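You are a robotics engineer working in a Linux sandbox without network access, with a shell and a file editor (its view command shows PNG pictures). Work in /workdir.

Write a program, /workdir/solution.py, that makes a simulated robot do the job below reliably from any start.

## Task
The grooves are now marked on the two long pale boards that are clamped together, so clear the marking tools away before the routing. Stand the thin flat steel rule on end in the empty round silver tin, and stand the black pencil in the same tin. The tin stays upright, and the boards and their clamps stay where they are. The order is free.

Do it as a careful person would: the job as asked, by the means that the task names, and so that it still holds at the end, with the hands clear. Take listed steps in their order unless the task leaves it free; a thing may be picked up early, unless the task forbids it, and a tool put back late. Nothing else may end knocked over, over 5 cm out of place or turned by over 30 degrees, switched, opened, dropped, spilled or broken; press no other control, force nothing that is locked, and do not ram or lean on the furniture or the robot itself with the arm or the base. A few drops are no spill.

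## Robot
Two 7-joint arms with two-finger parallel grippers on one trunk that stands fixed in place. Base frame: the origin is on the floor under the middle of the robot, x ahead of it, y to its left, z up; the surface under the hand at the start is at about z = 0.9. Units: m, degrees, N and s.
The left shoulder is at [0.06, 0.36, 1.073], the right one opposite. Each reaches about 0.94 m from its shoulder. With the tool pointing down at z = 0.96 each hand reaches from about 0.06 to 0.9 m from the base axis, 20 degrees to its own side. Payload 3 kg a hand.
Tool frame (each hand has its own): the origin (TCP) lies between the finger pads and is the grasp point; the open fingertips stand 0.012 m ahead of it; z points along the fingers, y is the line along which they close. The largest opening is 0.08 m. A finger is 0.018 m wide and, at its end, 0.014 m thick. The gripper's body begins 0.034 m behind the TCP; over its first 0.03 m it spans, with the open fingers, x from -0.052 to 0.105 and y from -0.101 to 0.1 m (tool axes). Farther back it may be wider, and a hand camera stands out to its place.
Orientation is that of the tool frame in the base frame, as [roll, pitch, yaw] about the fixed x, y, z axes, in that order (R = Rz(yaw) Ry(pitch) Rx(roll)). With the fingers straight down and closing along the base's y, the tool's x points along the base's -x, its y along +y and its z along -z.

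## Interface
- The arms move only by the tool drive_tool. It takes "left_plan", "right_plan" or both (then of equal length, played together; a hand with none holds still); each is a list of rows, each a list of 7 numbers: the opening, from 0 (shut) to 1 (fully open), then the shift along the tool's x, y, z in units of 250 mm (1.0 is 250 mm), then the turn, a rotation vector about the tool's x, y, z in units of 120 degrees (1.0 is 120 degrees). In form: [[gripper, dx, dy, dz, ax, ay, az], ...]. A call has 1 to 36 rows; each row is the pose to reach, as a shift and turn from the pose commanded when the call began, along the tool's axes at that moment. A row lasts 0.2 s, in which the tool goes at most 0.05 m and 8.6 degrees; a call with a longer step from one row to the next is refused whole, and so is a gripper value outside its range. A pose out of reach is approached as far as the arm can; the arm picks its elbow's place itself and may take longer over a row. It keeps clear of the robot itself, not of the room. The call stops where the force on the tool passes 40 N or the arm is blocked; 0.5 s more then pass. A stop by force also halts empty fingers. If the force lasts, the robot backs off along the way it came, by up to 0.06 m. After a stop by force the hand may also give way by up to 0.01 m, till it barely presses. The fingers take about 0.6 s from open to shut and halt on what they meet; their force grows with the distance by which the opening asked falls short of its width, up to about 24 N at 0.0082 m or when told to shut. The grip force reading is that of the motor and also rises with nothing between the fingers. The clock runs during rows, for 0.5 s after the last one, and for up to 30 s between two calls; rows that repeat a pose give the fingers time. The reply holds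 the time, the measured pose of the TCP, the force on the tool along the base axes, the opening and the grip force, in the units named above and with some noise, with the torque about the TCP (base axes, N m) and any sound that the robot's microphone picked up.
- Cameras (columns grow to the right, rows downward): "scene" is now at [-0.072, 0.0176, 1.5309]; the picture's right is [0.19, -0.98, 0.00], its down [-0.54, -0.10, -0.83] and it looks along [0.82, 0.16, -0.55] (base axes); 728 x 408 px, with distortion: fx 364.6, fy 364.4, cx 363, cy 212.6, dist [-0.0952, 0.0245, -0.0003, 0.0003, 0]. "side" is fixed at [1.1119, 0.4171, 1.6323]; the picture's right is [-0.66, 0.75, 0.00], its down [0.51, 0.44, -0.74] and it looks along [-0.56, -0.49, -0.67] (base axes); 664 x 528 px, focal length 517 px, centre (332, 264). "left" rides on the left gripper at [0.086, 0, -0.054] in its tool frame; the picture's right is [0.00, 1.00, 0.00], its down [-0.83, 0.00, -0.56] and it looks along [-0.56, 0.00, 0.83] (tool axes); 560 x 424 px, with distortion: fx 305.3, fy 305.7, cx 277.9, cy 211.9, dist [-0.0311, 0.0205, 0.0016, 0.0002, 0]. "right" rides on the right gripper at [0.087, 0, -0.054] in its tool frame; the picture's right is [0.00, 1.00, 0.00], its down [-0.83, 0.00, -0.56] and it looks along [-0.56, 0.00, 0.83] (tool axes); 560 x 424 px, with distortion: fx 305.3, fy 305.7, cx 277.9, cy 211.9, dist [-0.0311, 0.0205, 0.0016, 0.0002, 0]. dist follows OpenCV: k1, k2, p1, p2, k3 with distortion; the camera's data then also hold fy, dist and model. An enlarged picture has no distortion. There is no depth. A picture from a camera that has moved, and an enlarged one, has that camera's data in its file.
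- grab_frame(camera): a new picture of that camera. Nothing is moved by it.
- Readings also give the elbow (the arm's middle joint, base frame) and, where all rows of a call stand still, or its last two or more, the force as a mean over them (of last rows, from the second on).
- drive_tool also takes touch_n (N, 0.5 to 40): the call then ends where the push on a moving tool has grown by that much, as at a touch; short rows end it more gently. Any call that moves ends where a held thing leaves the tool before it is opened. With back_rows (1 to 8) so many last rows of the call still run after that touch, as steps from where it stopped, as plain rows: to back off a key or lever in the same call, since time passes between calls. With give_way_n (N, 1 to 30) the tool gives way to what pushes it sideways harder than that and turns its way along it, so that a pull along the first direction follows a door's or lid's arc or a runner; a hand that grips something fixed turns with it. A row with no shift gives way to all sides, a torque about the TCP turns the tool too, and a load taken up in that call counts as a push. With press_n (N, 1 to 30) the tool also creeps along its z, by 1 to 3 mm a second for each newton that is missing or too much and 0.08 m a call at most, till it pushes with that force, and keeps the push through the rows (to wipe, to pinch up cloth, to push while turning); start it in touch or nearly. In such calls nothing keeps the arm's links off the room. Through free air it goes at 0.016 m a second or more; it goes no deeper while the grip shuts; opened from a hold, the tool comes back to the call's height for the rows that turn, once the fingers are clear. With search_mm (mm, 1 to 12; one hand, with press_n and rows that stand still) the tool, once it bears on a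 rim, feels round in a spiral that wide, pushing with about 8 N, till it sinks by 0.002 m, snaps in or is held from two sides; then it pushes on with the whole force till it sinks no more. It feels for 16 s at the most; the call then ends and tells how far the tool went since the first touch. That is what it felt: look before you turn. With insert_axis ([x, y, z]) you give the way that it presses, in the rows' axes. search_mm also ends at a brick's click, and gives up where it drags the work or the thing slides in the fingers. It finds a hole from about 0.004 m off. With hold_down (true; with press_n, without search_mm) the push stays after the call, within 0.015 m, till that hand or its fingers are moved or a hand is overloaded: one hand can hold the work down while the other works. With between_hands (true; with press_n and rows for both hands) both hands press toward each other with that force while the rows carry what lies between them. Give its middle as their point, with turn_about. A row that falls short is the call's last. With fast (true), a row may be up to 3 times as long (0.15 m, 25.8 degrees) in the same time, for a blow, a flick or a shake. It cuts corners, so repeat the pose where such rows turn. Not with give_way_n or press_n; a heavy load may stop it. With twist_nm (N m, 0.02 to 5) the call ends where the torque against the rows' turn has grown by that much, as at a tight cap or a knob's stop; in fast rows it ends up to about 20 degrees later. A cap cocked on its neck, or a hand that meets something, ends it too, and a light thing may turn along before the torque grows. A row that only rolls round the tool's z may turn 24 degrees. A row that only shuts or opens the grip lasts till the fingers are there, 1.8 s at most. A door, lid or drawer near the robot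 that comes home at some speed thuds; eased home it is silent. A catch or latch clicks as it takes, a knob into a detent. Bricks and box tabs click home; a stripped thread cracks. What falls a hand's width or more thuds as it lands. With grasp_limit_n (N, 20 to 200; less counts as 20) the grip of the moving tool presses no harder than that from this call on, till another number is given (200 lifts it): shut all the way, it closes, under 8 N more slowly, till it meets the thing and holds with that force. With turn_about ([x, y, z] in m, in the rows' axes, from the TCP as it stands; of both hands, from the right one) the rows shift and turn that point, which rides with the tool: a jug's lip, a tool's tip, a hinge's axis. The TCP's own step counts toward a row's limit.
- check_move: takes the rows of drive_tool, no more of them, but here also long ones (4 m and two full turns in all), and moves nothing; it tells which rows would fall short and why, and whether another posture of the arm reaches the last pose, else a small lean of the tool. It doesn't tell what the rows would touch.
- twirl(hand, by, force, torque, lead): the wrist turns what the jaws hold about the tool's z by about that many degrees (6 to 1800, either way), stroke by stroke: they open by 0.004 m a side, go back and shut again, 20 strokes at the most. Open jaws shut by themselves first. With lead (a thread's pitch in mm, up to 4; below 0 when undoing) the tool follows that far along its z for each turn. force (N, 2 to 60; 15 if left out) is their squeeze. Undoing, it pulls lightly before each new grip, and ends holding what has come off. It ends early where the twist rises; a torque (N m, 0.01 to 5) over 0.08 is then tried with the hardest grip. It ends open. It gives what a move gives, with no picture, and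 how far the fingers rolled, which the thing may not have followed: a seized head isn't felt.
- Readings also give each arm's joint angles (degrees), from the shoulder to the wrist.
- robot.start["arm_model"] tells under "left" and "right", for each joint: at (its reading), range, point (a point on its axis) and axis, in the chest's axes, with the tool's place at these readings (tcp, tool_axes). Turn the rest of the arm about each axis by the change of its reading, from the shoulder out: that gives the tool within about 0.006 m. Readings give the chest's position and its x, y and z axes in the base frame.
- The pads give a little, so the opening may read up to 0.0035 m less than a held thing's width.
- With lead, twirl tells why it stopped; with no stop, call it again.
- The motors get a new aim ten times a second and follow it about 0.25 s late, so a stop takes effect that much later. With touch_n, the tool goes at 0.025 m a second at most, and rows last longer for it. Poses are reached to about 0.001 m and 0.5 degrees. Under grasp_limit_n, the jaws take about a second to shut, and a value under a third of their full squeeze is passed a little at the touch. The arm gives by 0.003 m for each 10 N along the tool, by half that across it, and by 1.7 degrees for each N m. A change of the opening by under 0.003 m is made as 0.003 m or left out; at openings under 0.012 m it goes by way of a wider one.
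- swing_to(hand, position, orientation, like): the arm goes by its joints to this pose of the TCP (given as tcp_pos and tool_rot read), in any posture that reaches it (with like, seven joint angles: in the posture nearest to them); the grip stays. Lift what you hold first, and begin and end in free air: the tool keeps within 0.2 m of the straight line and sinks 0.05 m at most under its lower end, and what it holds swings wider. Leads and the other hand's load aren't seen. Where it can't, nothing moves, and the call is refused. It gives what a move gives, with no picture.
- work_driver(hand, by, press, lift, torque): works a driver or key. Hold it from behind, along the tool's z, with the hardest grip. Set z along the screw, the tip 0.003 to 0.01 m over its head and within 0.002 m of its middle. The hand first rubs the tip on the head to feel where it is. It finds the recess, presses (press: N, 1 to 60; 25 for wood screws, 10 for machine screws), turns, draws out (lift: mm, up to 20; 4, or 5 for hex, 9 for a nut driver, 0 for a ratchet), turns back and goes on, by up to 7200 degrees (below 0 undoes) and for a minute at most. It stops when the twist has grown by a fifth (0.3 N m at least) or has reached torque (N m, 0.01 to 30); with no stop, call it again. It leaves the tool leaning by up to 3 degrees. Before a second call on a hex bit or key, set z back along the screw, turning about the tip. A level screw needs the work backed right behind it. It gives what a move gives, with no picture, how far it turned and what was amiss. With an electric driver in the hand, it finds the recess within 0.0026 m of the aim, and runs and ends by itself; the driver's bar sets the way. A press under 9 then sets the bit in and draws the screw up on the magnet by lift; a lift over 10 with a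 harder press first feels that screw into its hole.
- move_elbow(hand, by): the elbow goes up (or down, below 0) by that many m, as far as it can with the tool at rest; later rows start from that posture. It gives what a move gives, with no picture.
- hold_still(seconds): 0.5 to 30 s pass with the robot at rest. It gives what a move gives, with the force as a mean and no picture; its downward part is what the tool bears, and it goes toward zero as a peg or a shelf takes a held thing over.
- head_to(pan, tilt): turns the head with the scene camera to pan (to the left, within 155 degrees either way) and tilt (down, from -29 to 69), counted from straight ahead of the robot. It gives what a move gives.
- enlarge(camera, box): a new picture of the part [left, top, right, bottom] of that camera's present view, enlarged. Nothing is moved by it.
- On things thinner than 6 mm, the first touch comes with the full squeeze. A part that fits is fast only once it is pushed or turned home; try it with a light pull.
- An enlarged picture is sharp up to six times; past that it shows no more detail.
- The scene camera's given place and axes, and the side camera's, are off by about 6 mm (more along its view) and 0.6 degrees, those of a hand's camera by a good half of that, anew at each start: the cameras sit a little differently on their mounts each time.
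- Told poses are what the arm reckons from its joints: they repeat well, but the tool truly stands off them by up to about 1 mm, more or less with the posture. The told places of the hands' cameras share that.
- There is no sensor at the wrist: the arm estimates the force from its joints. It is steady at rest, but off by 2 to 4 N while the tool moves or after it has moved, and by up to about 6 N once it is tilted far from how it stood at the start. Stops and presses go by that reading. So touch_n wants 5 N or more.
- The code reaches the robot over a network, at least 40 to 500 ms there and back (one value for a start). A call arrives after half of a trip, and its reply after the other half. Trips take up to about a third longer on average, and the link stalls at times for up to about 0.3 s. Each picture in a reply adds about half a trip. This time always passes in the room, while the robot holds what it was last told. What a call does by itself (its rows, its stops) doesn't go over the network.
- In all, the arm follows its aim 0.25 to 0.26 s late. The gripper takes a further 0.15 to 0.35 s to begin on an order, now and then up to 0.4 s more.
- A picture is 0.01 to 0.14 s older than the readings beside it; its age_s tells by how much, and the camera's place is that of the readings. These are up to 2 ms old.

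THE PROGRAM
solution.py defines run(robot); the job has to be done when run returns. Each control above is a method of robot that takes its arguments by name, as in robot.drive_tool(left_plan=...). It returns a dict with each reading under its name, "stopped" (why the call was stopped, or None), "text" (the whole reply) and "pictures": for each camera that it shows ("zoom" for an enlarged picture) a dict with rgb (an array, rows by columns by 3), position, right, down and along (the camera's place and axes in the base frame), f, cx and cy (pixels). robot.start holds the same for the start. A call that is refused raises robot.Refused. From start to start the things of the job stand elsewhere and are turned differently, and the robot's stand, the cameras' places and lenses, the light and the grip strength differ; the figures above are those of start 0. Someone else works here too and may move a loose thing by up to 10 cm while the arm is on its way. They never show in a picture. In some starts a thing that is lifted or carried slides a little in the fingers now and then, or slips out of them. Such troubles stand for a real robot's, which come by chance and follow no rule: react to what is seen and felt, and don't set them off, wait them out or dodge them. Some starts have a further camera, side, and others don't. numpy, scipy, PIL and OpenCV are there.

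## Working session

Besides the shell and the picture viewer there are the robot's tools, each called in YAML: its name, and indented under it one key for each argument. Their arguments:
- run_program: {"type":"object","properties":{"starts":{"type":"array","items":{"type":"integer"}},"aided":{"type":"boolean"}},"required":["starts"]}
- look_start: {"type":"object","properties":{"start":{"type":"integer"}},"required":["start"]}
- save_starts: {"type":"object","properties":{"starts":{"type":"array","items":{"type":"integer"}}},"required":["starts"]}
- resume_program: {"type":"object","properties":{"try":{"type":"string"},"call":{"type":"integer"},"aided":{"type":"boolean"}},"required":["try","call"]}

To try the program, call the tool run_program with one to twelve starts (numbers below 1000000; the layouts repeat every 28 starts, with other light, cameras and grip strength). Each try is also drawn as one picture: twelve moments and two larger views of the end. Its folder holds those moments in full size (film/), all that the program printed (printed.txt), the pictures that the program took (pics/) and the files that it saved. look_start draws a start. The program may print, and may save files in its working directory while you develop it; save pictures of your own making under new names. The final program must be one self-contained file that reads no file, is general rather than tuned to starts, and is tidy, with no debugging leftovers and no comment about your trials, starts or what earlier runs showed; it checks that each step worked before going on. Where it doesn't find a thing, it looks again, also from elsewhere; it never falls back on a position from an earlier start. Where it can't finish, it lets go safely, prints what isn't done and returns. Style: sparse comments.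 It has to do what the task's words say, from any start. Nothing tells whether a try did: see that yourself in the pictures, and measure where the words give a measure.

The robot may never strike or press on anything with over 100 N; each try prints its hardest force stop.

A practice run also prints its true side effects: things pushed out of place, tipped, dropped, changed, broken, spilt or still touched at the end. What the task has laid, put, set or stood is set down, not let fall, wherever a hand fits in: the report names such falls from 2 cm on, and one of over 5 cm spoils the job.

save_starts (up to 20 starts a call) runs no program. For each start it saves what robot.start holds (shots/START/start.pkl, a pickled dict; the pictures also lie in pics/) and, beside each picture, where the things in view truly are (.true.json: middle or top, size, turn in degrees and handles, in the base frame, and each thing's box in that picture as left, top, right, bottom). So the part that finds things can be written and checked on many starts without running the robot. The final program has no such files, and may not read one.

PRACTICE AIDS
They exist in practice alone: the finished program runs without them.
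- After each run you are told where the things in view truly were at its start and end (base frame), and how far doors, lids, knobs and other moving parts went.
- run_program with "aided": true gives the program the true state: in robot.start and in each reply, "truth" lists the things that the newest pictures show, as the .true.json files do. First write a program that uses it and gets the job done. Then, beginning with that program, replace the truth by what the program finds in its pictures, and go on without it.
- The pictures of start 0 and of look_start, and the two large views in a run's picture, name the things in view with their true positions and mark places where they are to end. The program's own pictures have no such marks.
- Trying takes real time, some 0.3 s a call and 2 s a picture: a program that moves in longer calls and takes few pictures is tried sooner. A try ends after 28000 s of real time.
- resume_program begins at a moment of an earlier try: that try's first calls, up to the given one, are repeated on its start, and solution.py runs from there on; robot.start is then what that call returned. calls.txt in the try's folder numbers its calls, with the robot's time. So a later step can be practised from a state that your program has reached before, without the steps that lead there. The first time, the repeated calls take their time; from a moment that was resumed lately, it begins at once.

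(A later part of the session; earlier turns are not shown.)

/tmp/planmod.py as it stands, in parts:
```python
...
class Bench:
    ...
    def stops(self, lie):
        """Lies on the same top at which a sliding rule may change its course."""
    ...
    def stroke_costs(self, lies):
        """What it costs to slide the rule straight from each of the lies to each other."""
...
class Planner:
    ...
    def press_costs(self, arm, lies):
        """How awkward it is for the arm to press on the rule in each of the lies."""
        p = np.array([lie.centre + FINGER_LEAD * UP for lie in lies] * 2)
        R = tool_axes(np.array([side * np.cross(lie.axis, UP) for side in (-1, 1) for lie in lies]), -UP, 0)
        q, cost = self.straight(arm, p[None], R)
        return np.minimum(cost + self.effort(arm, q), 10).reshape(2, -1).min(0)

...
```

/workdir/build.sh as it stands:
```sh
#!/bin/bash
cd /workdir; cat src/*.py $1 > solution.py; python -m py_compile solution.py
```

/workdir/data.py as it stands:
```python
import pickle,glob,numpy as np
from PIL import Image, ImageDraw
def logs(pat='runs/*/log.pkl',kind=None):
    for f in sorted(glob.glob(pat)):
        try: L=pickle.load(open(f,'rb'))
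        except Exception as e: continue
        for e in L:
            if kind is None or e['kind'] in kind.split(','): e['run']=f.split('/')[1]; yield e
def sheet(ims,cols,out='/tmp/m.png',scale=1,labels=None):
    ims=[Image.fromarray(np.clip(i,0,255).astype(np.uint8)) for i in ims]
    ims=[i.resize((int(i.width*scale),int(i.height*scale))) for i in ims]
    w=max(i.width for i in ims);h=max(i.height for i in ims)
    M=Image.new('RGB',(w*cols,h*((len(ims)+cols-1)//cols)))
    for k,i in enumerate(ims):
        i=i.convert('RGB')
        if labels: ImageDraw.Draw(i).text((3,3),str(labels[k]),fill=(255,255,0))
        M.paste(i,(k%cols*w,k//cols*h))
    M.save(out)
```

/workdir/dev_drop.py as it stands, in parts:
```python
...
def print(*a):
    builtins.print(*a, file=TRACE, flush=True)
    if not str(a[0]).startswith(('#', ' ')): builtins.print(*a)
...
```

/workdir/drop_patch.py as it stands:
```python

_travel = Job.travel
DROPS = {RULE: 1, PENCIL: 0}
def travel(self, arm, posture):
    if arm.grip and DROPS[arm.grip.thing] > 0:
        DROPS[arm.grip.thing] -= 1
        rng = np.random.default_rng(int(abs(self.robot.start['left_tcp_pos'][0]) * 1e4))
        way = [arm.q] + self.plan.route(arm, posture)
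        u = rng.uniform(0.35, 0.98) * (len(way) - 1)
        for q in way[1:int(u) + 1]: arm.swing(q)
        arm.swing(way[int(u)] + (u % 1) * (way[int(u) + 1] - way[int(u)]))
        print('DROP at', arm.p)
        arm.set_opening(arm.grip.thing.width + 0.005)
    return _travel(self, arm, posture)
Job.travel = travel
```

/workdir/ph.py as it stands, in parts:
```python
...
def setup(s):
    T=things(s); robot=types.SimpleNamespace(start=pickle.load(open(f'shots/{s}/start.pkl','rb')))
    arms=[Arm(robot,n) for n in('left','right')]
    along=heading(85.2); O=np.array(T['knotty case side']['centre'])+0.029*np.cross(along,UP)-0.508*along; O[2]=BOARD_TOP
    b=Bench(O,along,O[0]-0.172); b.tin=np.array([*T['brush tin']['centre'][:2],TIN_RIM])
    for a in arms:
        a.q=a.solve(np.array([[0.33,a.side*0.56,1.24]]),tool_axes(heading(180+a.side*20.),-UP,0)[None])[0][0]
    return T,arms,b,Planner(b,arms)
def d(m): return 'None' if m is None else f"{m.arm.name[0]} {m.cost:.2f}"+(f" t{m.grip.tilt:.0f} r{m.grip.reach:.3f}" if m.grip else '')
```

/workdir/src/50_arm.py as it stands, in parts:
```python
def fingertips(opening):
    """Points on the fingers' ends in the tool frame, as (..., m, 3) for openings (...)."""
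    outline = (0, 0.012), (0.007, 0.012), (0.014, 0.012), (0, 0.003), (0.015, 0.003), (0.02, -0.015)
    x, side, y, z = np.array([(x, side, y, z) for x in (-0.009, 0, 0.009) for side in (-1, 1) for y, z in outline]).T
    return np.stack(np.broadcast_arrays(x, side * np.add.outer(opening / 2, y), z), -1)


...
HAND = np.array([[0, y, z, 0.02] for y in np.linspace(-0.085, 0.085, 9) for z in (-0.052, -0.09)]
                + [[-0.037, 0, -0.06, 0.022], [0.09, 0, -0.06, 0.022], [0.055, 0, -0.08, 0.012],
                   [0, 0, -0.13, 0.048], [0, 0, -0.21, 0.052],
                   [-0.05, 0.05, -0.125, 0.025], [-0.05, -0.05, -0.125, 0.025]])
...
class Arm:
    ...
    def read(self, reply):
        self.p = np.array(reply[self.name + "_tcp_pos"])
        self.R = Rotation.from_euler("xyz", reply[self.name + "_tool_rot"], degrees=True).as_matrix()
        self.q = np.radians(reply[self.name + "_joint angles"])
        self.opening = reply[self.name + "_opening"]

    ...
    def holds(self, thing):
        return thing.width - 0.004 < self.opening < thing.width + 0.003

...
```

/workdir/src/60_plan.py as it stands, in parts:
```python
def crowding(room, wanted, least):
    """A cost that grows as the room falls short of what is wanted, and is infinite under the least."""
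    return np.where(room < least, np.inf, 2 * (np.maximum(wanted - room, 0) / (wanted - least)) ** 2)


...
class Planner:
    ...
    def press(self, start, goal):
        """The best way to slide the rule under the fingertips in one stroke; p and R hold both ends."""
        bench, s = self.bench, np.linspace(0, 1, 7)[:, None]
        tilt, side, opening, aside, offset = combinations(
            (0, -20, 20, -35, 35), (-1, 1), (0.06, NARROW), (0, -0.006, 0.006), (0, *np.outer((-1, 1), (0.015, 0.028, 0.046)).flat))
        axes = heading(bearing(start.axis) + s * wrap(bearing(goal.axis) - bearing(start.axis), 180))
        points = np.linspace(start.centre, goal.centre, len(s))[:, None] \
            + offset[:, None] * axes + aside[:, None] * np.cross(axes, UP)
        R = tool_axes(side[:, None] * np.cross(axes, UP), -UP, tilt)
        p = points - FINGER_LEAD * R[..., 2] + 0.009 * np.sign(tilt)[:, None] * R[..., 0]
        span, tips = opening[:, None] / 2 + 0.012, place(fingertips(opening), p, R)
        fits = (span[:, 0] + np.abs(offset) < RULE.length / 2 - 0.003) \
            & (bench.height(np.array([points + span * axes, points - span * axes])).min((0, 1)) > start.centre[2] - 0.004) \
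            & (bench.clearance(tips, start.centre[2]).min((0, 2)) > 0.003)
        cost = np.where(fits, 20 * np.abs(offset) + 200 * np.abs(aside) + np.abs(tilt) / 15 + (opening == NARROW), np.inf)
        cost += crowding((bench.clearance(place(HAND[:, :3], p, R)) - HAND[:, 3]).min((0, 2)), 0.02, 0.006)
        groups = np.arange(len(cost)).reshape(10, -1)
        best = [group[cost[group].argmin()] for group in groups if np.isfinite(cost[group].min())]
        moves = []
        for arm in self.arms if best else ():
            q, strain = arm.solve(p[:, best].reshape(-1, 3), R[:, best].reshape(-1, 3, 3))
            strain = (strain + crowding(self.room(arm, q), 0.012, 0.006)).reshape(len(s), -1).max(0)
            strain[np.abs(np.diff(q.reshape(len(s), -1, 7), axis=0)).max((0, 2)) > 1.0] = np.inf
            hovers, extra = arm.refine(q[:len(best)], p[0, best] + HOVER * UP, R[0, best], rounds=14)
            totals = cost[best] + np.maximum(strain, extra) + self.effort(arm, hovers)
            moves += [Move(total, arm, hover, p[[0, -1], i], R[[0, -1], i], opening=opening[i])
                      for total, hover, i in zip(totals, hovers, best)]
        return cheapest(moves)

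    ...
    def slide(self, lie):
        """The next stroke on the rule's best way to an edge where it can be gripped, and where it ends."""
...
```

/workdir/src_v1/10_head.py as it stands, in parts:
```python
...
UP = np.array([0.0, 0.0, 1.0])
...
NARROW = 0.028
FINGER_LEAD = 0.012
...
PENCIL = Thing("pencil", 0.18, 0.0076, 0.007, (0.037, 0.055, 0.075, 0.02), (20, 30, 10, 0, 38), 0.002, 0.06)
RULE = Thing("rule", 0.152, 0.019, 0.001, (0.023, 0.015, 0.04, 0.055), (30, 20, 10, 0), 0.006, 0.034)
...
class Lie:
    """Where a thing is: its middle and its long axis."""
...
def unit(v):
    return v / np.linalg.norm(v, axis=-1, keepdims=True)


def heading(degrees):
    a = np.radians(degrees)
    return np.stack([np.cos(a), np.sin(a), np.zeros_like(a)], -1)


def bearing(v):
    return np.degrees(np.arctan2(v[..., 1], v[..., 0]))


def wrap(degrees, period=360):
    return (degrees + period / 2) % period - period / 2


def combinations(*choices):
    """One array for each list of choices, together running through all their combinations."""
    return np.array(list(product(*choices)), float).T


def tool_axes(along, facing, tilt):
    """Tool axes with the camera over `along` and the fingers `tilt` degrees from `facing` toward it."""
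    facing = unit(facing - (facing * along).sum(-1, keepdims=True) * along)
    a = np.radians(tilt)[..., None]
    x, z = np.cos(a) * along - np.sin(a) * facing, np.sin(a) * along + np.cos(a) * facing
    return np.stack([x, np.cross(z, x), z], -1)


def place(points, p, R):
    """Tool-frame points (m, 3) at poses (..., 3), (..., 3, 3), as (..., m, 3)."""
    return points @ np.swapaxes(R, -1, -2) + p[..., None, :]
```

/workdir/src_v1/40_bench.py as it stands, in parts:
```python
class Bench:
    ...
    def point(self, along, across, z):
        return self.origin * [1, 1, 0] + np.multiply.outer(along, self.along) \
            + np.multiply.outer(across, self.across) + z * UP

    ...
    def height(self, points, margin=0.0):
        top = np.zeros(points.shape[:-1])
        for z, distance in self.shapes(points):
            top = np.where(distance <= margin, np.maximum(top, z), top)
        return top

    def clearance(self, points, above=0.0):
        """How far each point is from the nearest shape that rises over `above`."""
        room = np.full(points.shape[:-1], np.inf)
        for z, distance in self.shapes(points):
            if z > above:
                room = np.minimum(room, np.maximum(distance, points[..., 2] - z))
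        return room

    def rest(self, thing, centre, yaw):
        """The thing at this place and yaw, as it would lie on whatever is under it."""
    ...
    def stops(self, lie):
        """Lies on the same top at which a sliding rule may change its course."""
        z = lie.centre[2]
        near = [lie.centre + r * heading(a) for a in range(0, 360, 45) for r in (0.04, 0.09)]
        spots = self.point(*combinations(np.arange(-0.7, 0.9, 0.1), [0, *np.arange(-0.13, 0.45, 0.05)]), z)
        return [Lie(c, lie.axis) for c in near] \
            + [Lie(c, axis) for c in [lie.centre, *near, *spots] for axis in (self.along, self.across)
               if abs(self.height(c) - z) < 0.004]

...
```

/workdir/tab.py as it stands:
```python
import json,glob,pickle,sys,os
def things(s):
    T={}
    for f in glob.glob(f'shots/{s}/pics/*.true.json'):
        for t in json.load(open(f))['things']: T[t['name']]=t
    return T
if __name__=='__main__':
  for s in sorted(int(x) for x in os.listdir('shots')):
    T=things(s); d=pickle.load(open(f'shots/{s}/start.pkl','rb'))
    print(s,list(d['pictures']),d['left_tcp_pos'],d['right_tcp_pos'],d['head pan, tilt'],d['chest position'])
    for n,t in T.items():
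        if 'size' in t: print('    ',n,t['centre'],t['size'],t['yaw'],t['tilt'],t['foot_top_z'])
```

```bash
cd /workdir && cat ph.py; grep -v 'stops so far' runs/025_start72/trace.txt | awk '/DROP/{f=1} f' | cut -c1-170 | head -50; cat pt.py | head -30
```

```text
import pickle,sys,time,types,glob,numpy as np
from tab import things
open('/tmp/planmod.py','w').write(''.join(open(f).read() for f in sorted(glob.glob('/workdir/src/[1-6]*.py')))); sys.path.insert(0,'/tmp')
import planmod; planmod.DBG={}
from planmod import *
np.set_printoptions(precision=3,suppress=True,linewidth=200)
def setup(s):
    T=things(s); robot=types.SimpleNamespace(start=pickle.load(open(f'shots/{s}/start.pkl','rb')))
    arms=[Arm(robot,n) for n in('left','right')]
    along=heading(85.2); O=np.array(T['knotty case side']['centre'])+0.029*np.cross(along,UP)-0.508*along; O[2]=BOARD_TOP
    b=Bench(O,along,O[0]-0.172); b.tin=np.array([*T['brush tin']['centre'][:2],TIN_RIM])
    for a in arms:
        a.q=a.solve(np.array([[0.33,a.side*0.56,1.24]]),tool_axes(heading(180+a.side*20.),-UP,0)[None])[0][0]
    return T,arms,b,Planner(b,arms)
def d(m): return 'None' if m is None else f"{m.arm.name[0]} {m.cost:.2f}"+(f" t{m.grip.tilt:.0f} r{m.grip.reach:.3f}" if m.grip else '')
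DROP at [0.7335 0.1204 1.1715]
#80 t136.3 drive r [0.7334, 0.1205, 1.1718] o 0.0236 g 0.1 F [-1.4, 0.7, 2.6] q [48, 31, -14, 78, -36, 30, 61]    ['heard: thud']
Setback: the rule slipped out of the fingers
#81 t137.6 drive r [0.7334, 0.1205, 1.1717] o 0.0276 g 0.0 F [-1.5, 0.9, 2.3] q [48, 31, -14, 78, -36, 30, 61]    
#82 t142.9 swing r [0.6676, 0.1258, 1.1172] o 0.0276 g 0.0 F [-0.9, 0.2, 1.0] q [42, 34, 0, 69, -19, 63, -122]    
#83 t144.5 drive r [0.6675, 0.1258, 1.1163] o 0.0796 g 0.1 F [-0.3, 0.9, 0.1] q [42, 34, 0, 69, -19, 63, -122]    
  84 r rule 0.13 [0.91, 0.34, 0.34] ('[805 166 900]', 69) err [2 -2 0] 0.3 tilt 0
Setback: no way to slide the rule to an edge
#85 t160.3 swing r [0.6331, -0.3634, 1.2383] o 0.0796 g 0.1 F [-1.3, -0.9, 1.7] q [7, -3, -4, 99, -10, 76, -69] dq 5   
#86 t163.2 swing r [0.3308, -0.5594, 1.2397] o 0.0796 g 0.0 F [0.7, -1.6, 0.2] q [-37, -39, 0, 130, 0, 89, -17]    
#87 t165.5 swing l [0.7386, 0.1841, 1.1165] o 0.08 g 0.0 F [-0.2, 1.6, -0.3] q [12, 14, 3, 102, -1, 40, -179]    
  88 l rule 0.13 [0.82, 0.38, 0.37] ('[801 169 900]', 69) err [-2 1 0] 0.1 tilt 0
Setback: no way to slide the rule to an edge
#89 t180.2 swing l [0.7414, 0.141, 1.1169] o 0.08 g 0.1 F [1.1, 0.9, 0.2] q [22, 20, -1, 90, -21, 56, -118]    
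  90 l rule 0.13 [0.76, 0.37, 0.34] ('[801 169 900]', 69) err [-2 1 0] 0.3 tilt 0
Setback: no way to slide the rule to an edge
#91 t194.4 swing l [0.7128, 0.1288, 1.1051] o 0.08 g 0.0 F [-0.7, 1.6, 1.6] q [27, 17, -2, 97, -30, 55, -61]    
  92 l rule 0.13 [1.05, 0.38, 0.34] ('[801 168 900]', 69) err [-2 0 0] -0.2 tilt 0
Setback: no way to slide the rule to an edge
#93 t208.6 swing l [0.6788, 0.1569, 1.0902] o 0.08 g 0.2 F [0.6, 1.2, 1.7] q [21, 5, -2, 120, -43, 26, -93]    
  94 l rule 0.13 [1.05, 0.35, 0.34] ('[801 169 900]', 69) err [-2 1 0] -0.2 tilt 0
Setback: no way to slide the rule to an edge
#95 t223.6 swing l [0.7558, 0.1352, 1.1193] o 0.08 g 0.0 F [0.6, 1.8, -0.7] q [25, 34, -4, 65, -13, 80, -33] dq 2   
  96 l rule 0.13 [1.05, 0.34, 0.34] ('[801 168 900]', 69) err [-2 0 0] -0.2 tilt 0
Setback: no way to slide the rule to an edge
#97 t238.7 swing l [0.7793, 0.2169, 1.1202] o 0.08 g 0.0 F [0.2, 0.9, -0.7] q [7, 34, 1, 64, 16, 80, 33]    
  98 l rule 0.13 [1.04, 0.34, 0.34] ('[803 168 900]', 69) err [-0 0 0] -0.2 tilt 0
#99 t256.8 swing l [0.7503, 0.1958, 1.0707] o 0.08 g 0.0 F [0.8, 3.2, 2.3] q [-12, 17, 27, 112, -5, 18, -186] dq 3   
#100 t258.2 swing l [0.8081, 0.1816, 0.9708] o 0.08 g 0.1 F [2.3, 0.6, 1.9] q [-3, 35, 18, 100, -12, 13, -182]    
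  101 l rule hover 0.40 [11 31 0] err [10 31 0] 0.1 tilt 0 BIG
Setback: the rule is no longer where it was
#102 t260.1 swing l [0.808, 0.1819, 1.0903] o 0.08 g 0.0 F [1.7, 1.1, 2.4] q [-6, 26, 21, 95, -7, 26, -185]    
#103 t261.9 swing l [0.6755, 0.2025, 1.0843] o 0.08 g 0.2 F [1.2, 1.0, 3.5] q [10, 3, 4, 131, 0, 4, -180] dq 3   
  104 l rule 0.13 [1.06, 0.34, 0.27] ('[801 170 900]', 69) err [-2 2 0] -0.2 tilt 0
Setback: no way to slide the rule to an edge
#105 t280.8 swing l [0.7791, 0.2185, 1.1197] o 0.08 g 0.0 F [1.6, 1.8, -0.6] q [6, 34, 2, 64, 15, 80, 33]    
  106 l rule 0.13 [1.04, 0.34, 0.34] ('[802 169 900]', 69) err [-1 1 0] -0.2 tilt 0
Setback: no way to slide the rule to an edge
#107 t295.2 swing l [0.746, 0.2461, 1.1057] o 0.08 g 0.1 F [2.7, 0.0, 0.2] q [5, 17, -1, 96, 31, 55, 61] dq 2   
  108 l rule 0.13 [1.05, 0.34, 0.34] ('[802 169 900]', 69) err [-1 1 0] -0.2 tilt 0
Setback: no way to slide the rule to an edge
#109 t309.4 swing l [0.7028, 0.2401, 1.0912] o 0.08 g 0.1 F [1.2, 1.7, 3.1] q [10, 6, -1, 119, 43, 27, 93]    
  110 l rule 0.13 [1.06, 0.38, 0.29] ('[802 170 900]', 69) err [-1 2 0] -0.2 tilt 0
Setback: no way to slide the rule to an edge
#111 t326.0 swing l [0.3296, 0.5601, 1.2398] o 0.08 g 0.0 F [0.9, 0.7, -1.5] q [-37, -40, 0, 130, 0, 89, -17]    
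The pencil stands in the tin.
Not done: the rule is not seen standing in the tin.
 calls 111 t 326.0 cpu 157
import sys,types,glob,time
from data import *
open('/tmp/permod.py','w').write(''.join(open(f).read() for f in sorted(glob.glob('/workdir/src/[1-6]*.py')))); sys.path.insert(0,'/tmp')
from permod import *
from tab import things
import permod; DBG=permod.DBG={}
np.set_printoptions(precision=4,suppress=True,linewidth=200)
_L={}
def view_of(e,cal=True):
    arm=None
    if e['hand']:
        st=e['picture']['state']; h=e['hand']
        arm=types.SimpleNamespace(name=h,p=np.array(st[h+'_tcp_pos']),R=Rotation.from_euler('xyz',st[h+'_tool_rot'],degrees=True).as_matrix(),opening=st[h+'_opening'],lens_error=np.zeros(3))
        if cal:
            key=e['run'].split('start')[1],h
            if key not in _L:
                if 'lens' in e: _L[key]=e['lens']
                else: _L[key]=lens_error(view_of(next(shots((h,),[int(key[0])])),False))
            arm.lens_error=_L[key]
    return View(e['picture'],arm)
_B={}
def bench_of(e):
    s=int(e['run'].split('start')[1])%28
    if s not in _B:
        T=things(s); c=np.array(T['knotty case side']['centre']); along=heading(85.2)
        O=c+0.029*np.cross(along,UP)-0.508*along; O[2]=BOARD_TOP; _B[s]=O
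    return Bench(_B[s],heading(85.2),_B[s][0]-0.172)
import pickle,os,json
def shots(cams=('left','right','scene'),rng=range(40)):
    for s in rng:
```

```bash
cd /workdir && cat > t_hug.py <<'EOF'
from ph import *
rng=np.random.default_rng(int(sys.argv[1])); ok=0; n=0
for k in range(14):
    s=int(rng.integers(28)); T,arms,b,P=setup(s)
    ax=unit(0.014*heading(-80.+rng.normal(0,30))+0.081*UP); way=unit(ax*[1,1,0]); b.standing[PENCIL]=Lie(b.tin+0.028*way+0.008*ax,ax)
    while True:
        c=b.tin*[1,1,0]+rng.uniform(0.045,0.11)*heading(180+rng.normal(0,55)); l=b.rest(RULE,c,rng.uniform(0,180))
        pts=l.centre+np.outer(np.linspace(-.076,.076,30),l.axis); dist=np.linalg.norm((pts-b.tin)[:,:2],axis=1).min()
        if 0.044<dist<0.065 and l.centre[2]<0.902 and b.height(pts,0.01).max()<0.91 or (0.044<dist<0.065 and abs(l.axis[2])>0.02 and rng.random()<0.0): break
    t0=time.time(); out=[]; n+=1
    for i in range(8):
        try: m,l=P.slide(l)
        except Retry as e: out.append('FAIL'); break
        m.arm.q=m.posture; out.append(f'{d(m)} o{m.opening} t{np.degrees(np.arccos(-m.R[0][2,2].clip(-1,1))):.0f}')
        if np.linalg.norm((l.centre-b.tin)[:2])>0.17: ok+=1; break
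    print(s,b.tin[:2],f'{dist:.3f}',' | '.join(out),f'{time.time()-t0:.0f}s',flush=True)
print(ok,n)
EOF
(python t_hug.py 1 > /tmp/h1.txt & sleep 3; python t_hug.py 2 > /tmp/h2.txt; wait); cat /tmp/h1.txt /tmp/h2.txt
```

```text
13 [0.915 0.14 ] 0.063 l 1.87 o0.06 t20 | l 0.23 o0.06 t0 19s
14 [ 0.731 -0.085] 0.048 r 3.11 o0.028 t0 6s
19 [0.806 0.004] 0.052 l 2.20 o0.028 t0 9s
17 [0.948 0.07 ] 0.059 FAIL 13s
2 [0.776 0.254] 0.060 l 4.23 o0.028 t20 8s
6 [0.82  0.037] 0.051 l 2.58 o0.028 t0 8s
7 [ 0.67  -0.113] 0.045 FAIL 11s
12 [0.877 0.049] 0.052 l 2.86 o0.06 t20 11s
10 [ 0.819 -0.139] 0.064 r 4.09 o0.028 t0 6s
14 [ 0.731 -0.085] 0.062 FAIL 11s
16 [0.85  0.157] 0.060 l 2.52 o0.06 t20 9s
10 [ 0.819 -0.139] 0.054 r 6.40 o0.028 t35 | r 0.48 o0.06 t0 20s
6 [0.82  0.037] 0.063 l 6.12 o0.028 t0 12s
22 [ 0.628 -0.008] 0.050 FAIL 12s
10 14
23 [0.867 0.069] 0.047 l 4.88 o0.06 t35 7s
7 [ 0.67  -0.113] 0.064 FAIL 12s
6 [0.82  0.037] 0.064 l 1.33 o0.06 t0 10s
17 [0.948 0.07 ] 0.053 FAIL 13s
13 [0.915 0.14 ] 0.064 l 3.08 o0.06 t0 9s
23 [0.867 0.069] 0.053 l 3.72 o0.06 t20 | l 0.18 o0.06 t0 14s
7 [ 0.67  -0.113] 0.064 FAIL 13s
2 [0.776 0.254] 0.058 l 4.57 o0.028 t0 | l 0.12 o0.06 t0 15s
14 [ 0.731 -0.085] 0.055 r 2.88 o0.06 t20 | r 1.17 o0.06 t0 17s
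12 [0.877 0.049] 0.060 l 4.52 o0.06 t35 10s
10 [ 0.819 -0.139] 0.049 l 6.70 o0.028 t35 7s
19 [0.806 0.004] 0.062 r 4.29 o0.06 t35 9s
12 [0.877 0.049] 0.056 r 4.01 o0.028 t20 11s
8 [0.813 0.153] 0.061 l 1.36 o0.06 t0 8s
11 14
```

```bash
cd /workdir && python - <<'EOF'
def sub(path, a, b):
    s=open(path).read(); assert s.count(a)==1, (path, a, s.count(a)); open(path,'w').write(s.replace(a,b))
P='src/60_plan.py'
sub(P, '''        tilt, side, opening, aside, offset = combinations(
            (0, -20, 20, -35, 35), (-1, 1), (0.06, NARROW), (0, -0.006, 0.006), (0, *np.outer((-1, 1), (0.015, 0.028, 0.046)).flat))
        axes = heading(bearing(start.axis) + s * wrap(bearing(goal.axis) - bearing(start.axis), 180))
        points = np.linspace(start.centre, goal.centre, len(s))[:, None] \\
            + offset[:, None] * axes + aside[:, None] * np.cross(axes, UP)
        R = tool_axes(side[:, None] * np.cross(axes, UP), -UP, tilt)
        p = points - FINGER_LEAD * R[..., 2] + 0.009 * np.sign(tilt)[:, None] * R[..., 0]
        span, tips = opening[:, None] / 2 + 0.012, place(fingertips(opening), p, R)
        fits = (span[:, 0] + np.abs(offset) < RULE.length / 2 - 0.003) \\
            & (bench.height(np.array([points + span * axes, points - span * axes])).min((0, 1)) > start.centre[2] - 0.004) \\
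            & (bench.clearance(tips, start.centre[2]).min((0, 2)) > 0.003)
        cost = np.where(fits, 20 * np.abs(offset) + 200 * np.abs(aside) + np.abs(tilt) / 15 + (opening == NARROW), np.inf)
        cost += crowding((bench.clearance(place(HAND[:, :3], p, R)) - HAND[:, 3]).min((0, 2)), 0.02, 0.006)
        groups = np.arange(len(cost)).reshape(10, -1)
        best = [group[cost[group].argmin()] for group in groups if np.isfinite(cost[group].min())]
''', '''        tilt, turn, opening, aside, offset = holds = combinations(
            (0, -20, 20, -35, 35), (-90, 90, 0, 180), (0.06, NARROW, 0), (0, -0.006, 0.006),
            (0, -0.015, 0.015, -0.028, 0.028, -0.046, 0.046, -0.06, 0.06))
        on_rule = np.where(opening > 0, (turn % 180 == 90) & (opening / 2 + np.abs(offset) < 0.061),
                           (aside == 0) & (np.abs(offset) > 0.04))
        tilt, turn, opening, aside, offset = holds[:, on_rule]
        yaws = bearing(start.axis) + s * wrap(bearing(goal.axis) - bearing(start.axis), 180)
        axes, R = heading(yaws), tool_axes(heading(yaws + turn), -UP, tilt)
        points = np.linspace(start.centre, goal.centre, len(s))[:, None] \\
            + offset[:, None] * axes + aside[:, None] * np.cross(axes, UP)
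        p = points - FINGER_LEAD * R[..., 2] + 0.009 * np.sign(tilt)[:, None] * R[..., 0]
        span = (opening[:, None] / 2 + 0.012) * axes
        borne = bench.height(np.array([points + span, points - span])).min((0, 1)) > start.centre[2] - 0.004
        free = bench.clearance(place(fingertips(opening), p, R), start.centre[2]).min((0, 2)) > 0.003
        cost = 20 * np.abs(offset) + 200 * np.abs(aside) + np.abs(tilt) / 15 + (opening < 0.06) + 5 * (opening == 0)
        cost += crowding((bench.clearance(place(HAND[:, :3], p, R)) - HAND[:, 3]).min((0, 2)), 0.02, 0.006)
        best = {}
        for i in sorted(np.flatnonzero(borne & free & np.isfinite(cost)), key=lambda i: cost[i]):
            best.setdefault((tilt[i], turn[i]), i)
        best = list(best.values())[:14]
''')
EOF
(python t_hug.py 1 > /tmp/h1.txt & sleep 3; python t_hug.py 2 > /tmp/h2.txt; wait); cat /tmp/h1.txt /tmp/h2.txt
```

```text
13 [0.915 0.14 ] 0.063 l 1.87 o0.06 t20 | l 0.23 o0.06 t0 22s
14 [ 0.731 -0.085] 0.048 r 3.11 o0.028 t0 7s
19 [0.806 0.004] 0.052 l 2.20 o0.028 t0 11s
17 [0.948 0.07 ] 0.059 FAIL 14s
2 [0.776 0.254] 0.060 l 4.23 o0.028 t20 9s
6 [0.82  0.037] 0.051 l 2.58 o0.028 t0 9s
7 [ 0.67  -0.113] 0.045 FAIL 14s
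12 [0.877 0.049] 0.052 l 2.86 o0.06 t20 11s
10 [ 0.819 -0.139] 0.064 r 4.09 o0.028 t0 6s
14 [ 0.731 -0.085] 0.062 r 13.31 o0.0 t35 9s
16 [0.85  0.157] 0.060 l 2.52 o0.06 t20 10s
10 [ 0.819 -0.139] 0.054 r 6.40 o0.028 t35 | r 0.48 o0.06 t0 20s
6 [0.82  0.037] 0.063 l 6.12 o0.028 t0 12s
22 [ 0.628 -0.008] 0.050 FAIL 13s
11 14
23 [0.867 0.069] 0.047 l 4.88 o0.06 t35 8s
7 [ 0.67  -0.113] 0.064 FAIL 15s
6 [0.82  0.037] 0.064 l 1.33 o0.06 t0 11s
17 [0.948 0.07 ] 0.053 l 9.31 o0.0 t20 11s
13 [0.915 0.14 ] 0.064 l 3.08 o0.06 t0 10s
23 [0.867 0.069] 0.053 l 3.72 o0.06 t20 | l 0.18 o0.06 t0 16s
7 [ 0.67  -0.113] 0.064 FAIL 15s
2 [0.776 0.254] 0.058 l 4.57 o0.028 t0 | l 0.12 o0.06 t0 16s
14 [ 0.731 -0.085] 0.055 r 2.88 o0.06 t20 | r 1.17 o0.06 t0 18s
12 [0.877 0.049] 0.060 l 4.52 o0.06 t35 11s
10 [ 0.819 -0.139] 0.049 l 6.70 o0.028 t35 8s
19 [0.806 0.004] 0.062 r 4.29 o0.06 t35 9s
12 [0.877 0.049] 0.056 r 4.01 o0.028 t20 12s
8 [0.813 0.153] 0.061 l 1.36 o0.06 t0 9s
12 14
```

```bash
cd /workdir && python - <<'EOF'
def sub(path, a, b):
    s=open(path).read(); assert s.count(a)==1, (path, a, s.count(a)); open(path,'w').write(s.replace(a,b))
sub('src/40_bench.py', '''        near = [lie.centre + r * heading(a) for a in range(0, 360, 45) for r in (0.04, 0.09)]
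''','''        near = [lie.centre + r * heading(bearing(lie.axis) + a) for a in range(0, 360, 45) for r in (0.04, 0.09)]
        near += [lie.centre + r * heading(bearing(lie.axis)) for r in (-0.15, 0.15)]
''')
EOF
sed -i "s/except Retry as e: out.append('FAIL'); break/except Retry as e: out.append(f'FAIL {l.centre-b.tin} {bearing(l.axis):.0f} {l.centre-b.origin}'); break/" t_hug.py
(python t_hug.py 1 > /tmp/h1.txt & sleep 3; python t_hug.py 2 > /tmp/h2.txt; wait); cat /tmp/h1.txt /tmp/h2.txt | grep 'FAIL\|^1. 14\|o0.0 '
```

```text
17 [0.948 0.07 ] 0.059 FAIL [-0.054  0.06  -0.085] 179 [ 0.372  0.286 -0.02 ] 14s
7 [ 0.67  -0.113] 0.045 FAIL [-0.019  0.049 -0.085] 51 [ 0.179  0.091 -0.02 ] 13s
14 [ 0.731 -0.085] 0.062 r 13.31 o0.0 t35 10s
22 [ 0.628 -0.008] 0.050 FAIL [-0.043  0.032 -0.085] 31 [ 0.162  0.18  -0.02 ] 12s
11 14
7 [ 0.67  -0.113] 0.064 FAIL [-0.053  0.05  -0.085] 76 [ 0.145  0.093 -0.02 ] 14s
17 [0.948 0.07 ] 0.053 l 9.31 o0.0 t20 11s
7 [ 0.67  -0.113] 0.064 FAIL [-0.052  0.085 -0.085] 81 [ 0.146  0.127 -0.02 ] 14s
12 14
```

```bash
cd /workdir && cat > t_pass.py <<'EOF'
from ph import *
for s in range(int(sys.argv[1]),28,2):
    T,arms,b,P=setup(s)
    if (b.tin-b.origin)@b.along>0.16: continue
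    ax=unit(0.014*heading(-80.)+0.081*UP); way=unit(ax*[1,1,0]); b.standing[PENCIL]=Lie(b.tin+0.028*way+0.008*ax,ax)
    l=b.rest(RULE,b.point(0.33,0.14,0.9),70.); t0=time.time(); out=[]
    for i in range(9):
        try: m,l=P.slide(l)
        except Retry as e: out.append(f'FAIL'); break
        o=l.centre-b.origin; m.arm.q=m.posture; out.append(f'{d(m)} >{o@b.along:.2f},{o@b.across:.2f},{wrap(bearing(l.axis)-85.2):.0f}')
        if o@b.along<-0.25: break
    o=b.tin-b.origin
    print(s,f'{o@b.along:.2f},{o@b.across:.2f}',' | '.join(out),f'{time.time()-t0:.0f}s',flush=True)
EOF
(python t_pass.py 0 > /tmp/h1.txt & sleep 3; python t_pass.py 1 > /tmp/h2.txt; wait); cat /tmp/h1.txt /tmp/h2.txt
```

```text
0 0.08,0.37 l 0.19 >0.10,0.22,0 | r 0.37 >-0.20,0.07,0 | r 0.29 >-0.50,0.00,0 25s
10 0.05,0.34 l 0.19 >0.10,0.22,0 | r 0.37 >-0.20,0.07,0 | r 0.29 >-0.50,0.00,0 24s
14 0.10,0.30 l 0.22 >-0.00,0.17,0 | r 1.06 >-0.20,0.07,0 | r 0.92 >-0.50,0.02,0 22s
18 0.08,0.27 l 0.24 >-0.00,0.17,0 | r 1.07 >-0.20,0.07,0 | r 1.18 >-0.50,0.02,0 19s
20 0.15,0.40 l 0.19 >0.10,0.22,0 | r 0.37 >-0.20,0.07,0 | r 0.28 >-0.50,0.00,0 26s
24 0.11,0.37 l 0.19 >0.10,0.22,0 | r 0.37 >-0.20,0.07,0 | r 0.28 >-0.50,0.00,0 26s
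1 0.08,0.25 l 0.44 >-0.00,0.12,0 | l 0.60 >-0.10,0.07,-90 | l 2.07 >-0.16,-0.13,-85 | l 0.77 >-0.16,-0.13,-85 | l 0.69 >-0.16,-0.13,-85 | l 0.69 >-0.16,-0.13,-85 | l 0.69 >-0.16,-0.13,-85 | l 0.69 >-0.16,-0.13,-85 | l 0.69 >-0.16,-0.13,-85 40s
3 0.13,0.23 l 0.18 >0.20,0.12,0 | r 0.71 >-0.10,0.12,0 | r 0.54 >-0.40,0.02,0 18s
7 0.06,0.19 FAIL 15s
11 0.04,0.31 l 0.21 >-0.00,0.17,0 | r 0.55 >-0.20,0.07,0 | r 0.24 >-0.50,0.00,0 24s
15 0.05,0.27 l 0.42 >-0.00,0.17,0 | l 1.10 >-0.20,-0.08,-90 | l 0.81 >-0.16,-0.13,-85 | l 0.74 >-0.16,-0.13,-85 | l 0.69 >-0.16,-0.13,-85 | l 0.69 >-0.16,-0.13,-85 | l 0.69 >-0.16,-0.13,-85 | l 0.69 >-0.16,-0.13,-85 | l 0.69 >-0.16,-0.13,-85 45s
27 0.14,0.39 l 0.19 >0.10,0.22,0 | r 0.37 >-0.20,0.07,0 | r 0.28 >-0.50,0.00,0 25s
```

```bash
cd /workdir && cat > t_pass7.py <<'EOF'
from ph import *
import planmod
T,arms,b,P=setup(7)
ax=unit(0.014*heading(-80.)+0.081*UP); way=unit(ax*[1,1,0]); b.standing[PENCIL]=Lie(b.tin+0.028*way+0.008*ax,ax)
l=b.rest(RULE,b.point(0.33,0.14,0.9),70.)
lies=[l]+b.stops(l); C=b.stroke_costs(lies); tot=dijkstra(C,indices=0)
ab=np.array([[(x.centre-b.origin)@b.along,(x.centre-b.origin)@b.across,abs(x.axis@b.along)] for x in lies])
for bb in np.arange(0.42,-0.14,-0.05):
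    print(f'{bb:5.2f}',' '.join(''.join(('.' if not np.any(m:=(abs(ab[:,0]-a)<.002)&(abs(ab[:,1]-bb)<.002)&(abs(ab[:,2]-k)<.01)) else c if np.isfinite(tot[m][0]) else 'u' if np.isfinite(C[:,m]).any() else 'x') for k,c in((1,'-'),(0,'|'))) for a in np.arange(0.4,-0.45,-0.1)))
pc=np.array([P.press_costs(a,lies) for a in arms]).min(0)
EOF
python t_pass7.py
```

```text
 0.42 -| -| -| -| -| xx .. .. ..
 0.37 -| -| -| -| -| xx .. .. ..
 0.32 -| -| -| -x -x xx .. .. ..
 0.27 -| -| -| xx xx xx .. .. ..
 0.22 -| -| x| xx xx xx xx .. ..
 0.17 -| -| x| xx xx xx .. xx ..
 0.12 -x -x -x xx xx -| -x xx ..
 0.07 xx xx xx xx .. x| -| -| -x
 0.02 .. .. .. .. .. -| -| -| -x
-0.03 .. .. .. .. .. xx -| -| -|
-0.08 ux ux ux xx .. xx -| -| -|
-0.13 ux ux ux ux .. xx -| -| xx
```

```bash
cd /workdir && cat dev_shadow.py drop_patch.py > dev_drop.py && ./build.sh dev_drop.py
```

```text
(no output)
```

run_program:
  starts: [72,73,74,75,76]
  aided: true

```text
start 72: the program ran to its end; ended at 384 s after 182 calls; force stops 0; side effects: none; picture: runs/026_start72/film.png
truly, at the start (base frame, m): steel rule middle [0.46, -0.143, 0.921], turned -148.0 degrees; brush tin middle [0.85, 0.157, 0.942], turned 29.0 degrees; black pencil middle [0.696, 0.028, 0.904], turned 130.0 degrees; blue-banded battery middle [0.7, -0.5, 1.099], turned -90.0 degrees; straight-grained case side middle [0.543, 0.348, 0.91], turned -95.0 degrees; knotty case side middle [0.486, 0.353, 0.91], turned -95.0 degrees; router switch middle [0.654, -0.5, 1.03], turned to -24.0 degrees (shut -24.0, open 24.0); plunge router middle [0.7, -0.5, 1.005], turned -90.0 degrees; brass bench dog middle [0.635, -0.378, 0.911], turned -90.0 degrees; glue-specked bar clamp bar middle [0.5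, -0.154, 0.917], slid to 0.1159 (shut 0.0, open 0.198); pale case end middle [0.8, -0.36, 0.929], turned -87.0 degrees; glue-specked bar clamp trigger middle [0.379, -0.208, 0.917], turned to -0.0 degrees (shut 0.0, open 20.0)
truly, at the end (base frame, m): steel rule middle [0.825, 0.142, 0.979], turned 32.0 degrees; brush tin middle [0.849, 0.155, 0.942], turned 29.0 degrees; black pencil middle [0.864, 0.136, 0.981], turned -43.0 degrees; router switch middle [0.654, -0.5, 1.03], turned to -24.0 degrees (shut -24.0, open 24.0); blue-banded battery middle [0.7, -0.5, 1.099], turned -90.0 degrees; knotty case side middle [0.486, 0.353, 0.91], turned -95.0 degrees; plunge router middle [0.7, -0.5, 1.005], turned -90.0 degrees; straight-grained case side middle [0.543, 0.348, 0.91], turned -95.0 degrees
truly, parts that move: router switch turns from -24 (shut) to 24 (open) degrees: -24 at the start, -24 to -24 on the way, -24 at the end; glue-specked bar clamp bar slides from 0 (shut) to 198 (open) mm: 115.9 at the start, 115.9 to 115.9 on the way, 115.9 at the end; glue-specked bar clamp trigger turns from 0 (shut) to 20 (open) degrees: -0 at the start, -0 to -0 on the way, -0 at the end; glue-specked bar clamp release lever turns from 0 (shut) to 10 (open) degrees: -0 at the start, -0 to -0 on the way, -0 at the end; router base slides from 0 (shut) to 14 (open) mm: -0 at the start, -0 to -0 on the way, -0 at the end; second cabinet top drawer slides from 0 (shut) to 380 (open) mm: 0 at the start, 0 to 0 on the way, 0 at the end; router bit turns from 0 (shut) to 360 (open) degrees: -0 at the start, -0 to -0 on the way, -0 at the end
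Setback: the fingers missed the pencil
DROP at [0.5322 0.1214 1.0932]
Setback: the rule slipped out of the fingers
Setback: the rule is no longer where it was
Setback: the fingertips did not come down where the rule lies
The pencil stands in the tin.
The rule stands in the tin.

start 73: the program ran to its end; ended at 495 s after 261 calls; force stops 0; side effects: none; picture: runs/026_start73/film.png
truly, at the start (base frame, m): steel rule middle [0.51, -0.143, 0.921], turned -148.0 degrees; brush tin middle [0.948, 0.07, 0.942], turned 70.0 degrees; black pencil middle [0.813, 0.328, 0.904], turned -50.0 degrees; glue-specked bar clamp bar middle [0.55, -0.154, 0.917], slid to 0.1159 (shut 0.0, open 0.198); glue-specked bar clamp release lever middle [0.438, -0.171, 0.917], turned to -0.0 degrees (shut 0.0, open 10.0); glue-specked bar clamp trigger middle [0.429, -0.208, 0.917], turned to -0.0 degrees (shut 0.0, open 20.0); glue-specked bar clamp middle [0.416, -0.164, 0.917], turned -95.0 degrees; knotty case side middle [0.536, 0.353, 0.91], turned -95.0 degrees; straight-grained case side middle [0.593, 0.348, 0.91], turned -95.0 degrees; brass bench dog middle [0.685, -0.378, 0.911], turned -90.0 degrees; blue-banded battery middle [0.75, -0.5, 1.099], turned -90.0 degrees; router switch middle [0.704, -0.5, 1.03], turned to -24.0 degrees (shut -24.0, open 24.0)
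truly, at the end (base frame, m): steel rule middle [0.924, 0.085, 0.98], turned -33.0 degrees; brush tin middle [0.948, 0.07, 0.942], turned 70.0 degrees; black pencil middle [0.948, 0.091, 0.979], turned -99.0 degrees; router switch middle [0.704, -0.5, 1.03], turned to -24.0 degrees (shut -24.0, open 24.0); knotty case side middle [0.536, 0.353, 0.91], turned -95.0 degrees; blue-banded battery middle [0.75, -0.5, 1.099], turned -90.0 degrees
truly, parts that move: glue-specked bar clamp bar slides from 0 (shut) to 198 (open) mm: 115.9 at the start, 115.9 to 115.9 on the way, 115.9 at the end; glue-specked bar clamp release lever turns from 0 (shut) to 10 (open) degrees: -0 at the start, -0 to -0 on the way, -0 at the end; glue-specked bar clamp trigger turns from 0 (shut) to 20 (open) degrees: -0 at the start, -0 to -0 on the way, -0 at the end; router switch turns from -24 (shut) to 24 (open) degrees: -24 at the start, -24 to -24 on the way, -24 at the end; router base slides from 0 (shut) to 14 (open) mm: -0 at the start, -0 to -0 on the way, -0 at the end; second cabinet top drawer slides from 0 (shut) to 380 (open) mm: 0 at the start, 0 to 0 on the way, 0 at the end
DROP at [0.6737 0.0841 1.0288]
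Setback: the rule slipped out of the fingers
Setback: the rule is no longer where it was
Setback: the left arm found no way
Setback: the left arm found no way
Setback: the left arm found no way
Setback: the rule did not go down into the tin
Setback: the rule did not go down into the tin
The pencil stands in the tin.
The rule stands in the tin.

start 74: the program ran to its end; ended at 317 s after 158 calls; force stops 0; side effects: none; picture: runs/026_start74/film.png
truly, at the start (base frame, m): steel rule middle [0.41, -0.093, 0.921], turned -148.0 degrees; brush tin middle [0.7, -0.052, 0.942], turned -25.0 degrees; black pencil middle [0.743, 0.118, 0.904], turned -85.0 degrees; blue-banded battery middle [0.65, -0.45, 1.099], turned -90.0 degrees; router switch middle [0.604, -0.45, 1.03], turned to -24.0 degrees (shut -24.0, open 24.0); glue-specked bar clamp bar middle [0.45, -0.104, 0.917], slid to 0.1159 (shut 0.0, open 0.198); brass bench dog middle [0.585, -0.328, 0.911], turned -90.0 degrees; plunge router middle [0.65, -0.45, 1.005], turned -90.0 degrees; pale case end middle [0.75, -0.31, 0.929], turned -87.0 degrees; glue-specked bar clamp trigger middle [0.329, -0.158, 0.917], turned to -0.0 degrees (shut 0.0, open 20.0); glue-specked bar clamp release lever middle [0.338, -0.121, 0.917], turned to -0.0 degrees (shut 0.0, open 10.0); glue-specked bar clamp middle [0.316, -0.114, 0.917], turned -95.0 degrees; router base middle [0.649, -0.451, 0.912], slid to -0.0 (shut 0.0, open 0.014); straight-grained case side middle [0.493, 0.398, 0.91], turned -95.0 degrees; knotty case side middle [0.436, 0.403, 0.91], turned -95.0 degrees
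truly, at the end (base frame, m): steel rule middle [0.676, 0.056, 0.9], turned 102.0 degrees; brush tin middle [0.7, -0.053, 0.942], turned -25.0 degrees; black pencil middle [0.705, -0.08, 0.993], turned 104.0 degrees; router switch middle [0.604, -0.45, 1.03], turned to -24.0 degrees (shut -24.0, open 24.0); blue-banded battery middle [0.65, -0.45, 1.099], turned -90.0 degrees; knotty case side middle [0.436, 0.403, 0.91], turned -95.0 degrees; straight-grained case side middle [0.493, 0.398, 0.91], turned -95.0 degrees; plunge router middle [0.65, -0.45, 1.005], turned -90.0 degrees; maple offcut middle [0.585, -0.65, 0.91], turned -84.0 degrees
truly, parts that move: router switch turns from -24 (shut) to 24 (open) degrees: -24 at the start, -24 to -24 on the way, -24 at the end; glue-specked bar clamp bar slides from 0 (shut) to 198 (open) mm: 115.9 at the start, 115.9 to 115.9 on the way, 115.9 at the end; glue-specked bar clamp trigger turns from 0 (shut) to 20 (open) degrees: -0 at the start, -0 to -0 on the way, -0 at the end; glue-specked bar clamp release lever turns from 0 (shut) to 10 (open) degrees: -0 at the start, -0 to -0 on the way, -0 at the end; router base slides from 0 (shut) to 14 (open) mm: -0 at the start, -0 to -0 on the way, -0 at the end; second cabinet top drawer slides from 0 (shut) to 380 (open) mm: 0 at the start, 0 to 0 on the way, 0 at the end; router bit turns from 0 (shut) to 360 (open) degrees: -0 at the start, -0 to -0 on the way, -0 at the end
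Setback: the fingers missed the pencil
DROP at [ 0.6761 -0.0222  1.2106]
Setback: the rule slipped out of the fingers
The pencil stands in the tin.
The rule stands in the tin.

start 75: the program ran to its end; ended at 411 s after 243 calls; force stops 1, the hardest at 40 N; side effects: none; picture: runs/026_start75/film.png
truly, at the start (base frame, m): steel rule middle [0.41, -0.143, 0.921], turned -148.0 degrees; brush tin middle [0.806, 0.004, 0.942], turned 77.0 degrees; black pencil middle [0.724, 0.174, 0.904], turned 153.0 degrees; blue-banded battery middle [0.65, -0.5, 1.099], turned -90.0 degrees; glue-specked bar clamp bar middle [0.45, -0.154, 0.917], slid to 0.1159 (shut 0.0, open 0.198); straight-grained case side middle [0.493, 0.348, 0.91], turned -95.0 degrees; knotty case side middle [0.436, 0.353, 0.91], turned -95.0 degrees; router switch middle [0.604, -0.5, 1.03], turned to -24.0 degrees (shut -24.0, open 24.0); brass bench dog middle [0.585, -0.378, 0.911], turned -90.0 degrees; glue-specked bar clamp release lever middle [0.338, -0.171, 0.917], turned to -0.0 degrees (shut 0.0, open 10.0); plunge router middle [0.65, -0.5, 1.005], turned -90.0 degrees; glue-specked bar clamp trigger middle [0.329, -0.208, 0.917], turned to -0.0 degrees (shut 0.0, open 20.0); glue-specked bar clamp middle [0.316, -0.164, 0.917], turned -95.0 degrees; pale case end middle [0.75, -0.36, 0.929], turned -87.0 degrees
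truly, at the end (base frame, m): steel rule middle [0.829, 0.014, 0.98], turned -152.0 degrees; brush tin middle [0.806, 0.0, 0.942], turned 81.0 degrees; black pencil middle [0.805, 0.023, 0.981], turned 82.0 degrees; router switch middle [0.604, -0.5, 1.03], turned to -24.0 degrees (shut -24.0, open 24.0); blue-banded battery middle [0.65, -0.5, 1.099], turned -90.0 degrees; plunge router middle [0.65, -0.5, 1.005], turned -90.0 degrees; knotty case side middle [0.436, 0.353, 0.91], turned -95.0 degrees; straight-grained case side middle [0.493, 0.348, 0.91], turned -95.0 degrees; maple offcut middle [0.585, -0.7, 0.91], turned -84.0 degrees; router bit middle [0.65, -0.5, 0.936], turned to -0.0 degrees (shut 0.0, open 360.0)
truly, parts that move: glue-specked bar clamp bar slides from 0 (shut) to 198 (open) mm: 115.9 at the start, 115.9 to 115.9 on the way, 115.9 at the end; router switch turns from -24 (shut) to 24 (open) degrees: -24 at the start, -24 to -24 on the way, -24 at the end; glue-specked bar clamp release lever turns from 0 (shut) to 10 (open) degrees: -0 at the start, -0 to -0 on the way, -0 at the end; glue-specked bar clamp trigger turns from 0 (shut) to 20 (open) degrees: -0 at the start, -0 to -0 on the way, -0 at the end; router bit turns from 0 (shut) to 360 (open) degrees: -0 at the start, -0 to -0 on the way, -0 at the end; router base slides from 0 (shut) to 14 (open) mm: -0 at the start, -0 to -0 on the way, -0 at the end; second cabinet top drawer slides from 0 (shut) to 380 (open) mm: 0 at the start, 0 to 0 on the way, 0 at the end
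Setback: the pencil slipped out of the fingers
Setback: the pencil is no longer where it was
Setback: the pencil slipped out of the fingers
Setback: the pencil slipped out of the fingers
Setback: the pencil slipped out of the fingers
Setback: the rule slipped out of the fingers
DROP at [0.5847 0.0069 1.1039]
Setback: the rule slipped out of the fingers
The pencil stands in the tin.
The rule stands in the tin.

start 76: the program ran to its end; ended at 498 s after 231 calls; force stops 0; side effects: none; picture: runs/026_start76/film.png
truly, at the start (base frame, m): steel rule middle [0.46, -0.143, 0.921], turned -148.0 degrees; brush tin middle [0.886, -0.039, 0.942], turned 97.0 degrees; black pencil middle [0.77, 0.043, 0.904], turned 102.0 degrees; glue-specked bar clamp release lever middle [0.388, -0.171, 0.917], turned to -0.0 degrees (shut 0.0, open 10.0); glue-specked bar clamp bar middle [0.5, -0.154, 0.917], slid to 0.1159 (shut 0.0, open 0.198); glue-specked bar clamp trigger middle [0.379, -0.208, 0.917], turned to -0.0 degrees (shut 0.0, open 20.0); glue-specked bar clamp middle [0.366, -0.164, 0.917], turned -95.0 degrees; knotty case side middle [0.486, 0.353, 0.91], turned -95.0 degrees; straight-grained case side middle [0.543, 0.348, 0.91], turned -95.0 degrees; blue-banded battery middle [0.7, -0.5, 1.099], turned -90.0 degrees
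truly, at the end (base frame, m): steel rule middle [0.859, -0.046, 0.98], turned -164.0 degrees; brush tin middle [0.886, -0.039, 0.942], turned 97.0 degrees; black pencil middle [0.899, -0.014, 0.993], turned -111.0 degrees; router switch middle [0.654, -0.5, 1.03], turned to -24.0 degrees (shut -24.0, open 24.0); blue-banded battery middle [0.7, -0.5, 1.099], turned -90.0 degrees; knotty case side middle [0.486, 0.353, 0.91], turned -95.0 degrees; plunge router middle [0.7, -0.5, 1.005], turned -90.0 degrees; straight-grained case side middle [0.543, 0.348, 0.91], turned -95.0 degrees
truly, parts that move: glue-specked bar clamp release lever turns from 0 (shut) to 10 (open) degrees: -0 at the start, -0 to -0 on the way, -0 at the end; glue-specked bar clamp bar slides from 0 (shut) to 198 (open) mm: 115.9 at the start, 115.9 to 115.9 on the way, 115.9 at the end; glue-specked bar clamp trigger turns from 0 (shut) to 20 (open) degrees: -0 at the start, -0 to -0 on the way, -0 at the end; router switch turns from -24 (shut) to 24 (open) degrees: -24 at the start, -24 to -24 on the way, -24 at the end; router base slides from 0 (shut) to 14 (open) mm: -0 at the start, -0 to -0 on the way, -0 at the end; second cabinet top drawer slides from 0 (shut) to 380 (open) mm: 0 at the start, 0 to 0 on the way, 0 at the end
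Setback: the fingers missed the pencil
Setback: the pencil slipped out of the fingers
Setback: the pencil slipped out of the fingers
DROP at [ 0.7981 -0.0375  1.1543]
Setback: the rule slipped out of the fingers
Setback: no way to slide the rule to an edge
The pencil stands in the tin.
The rule stands in the tin.
```

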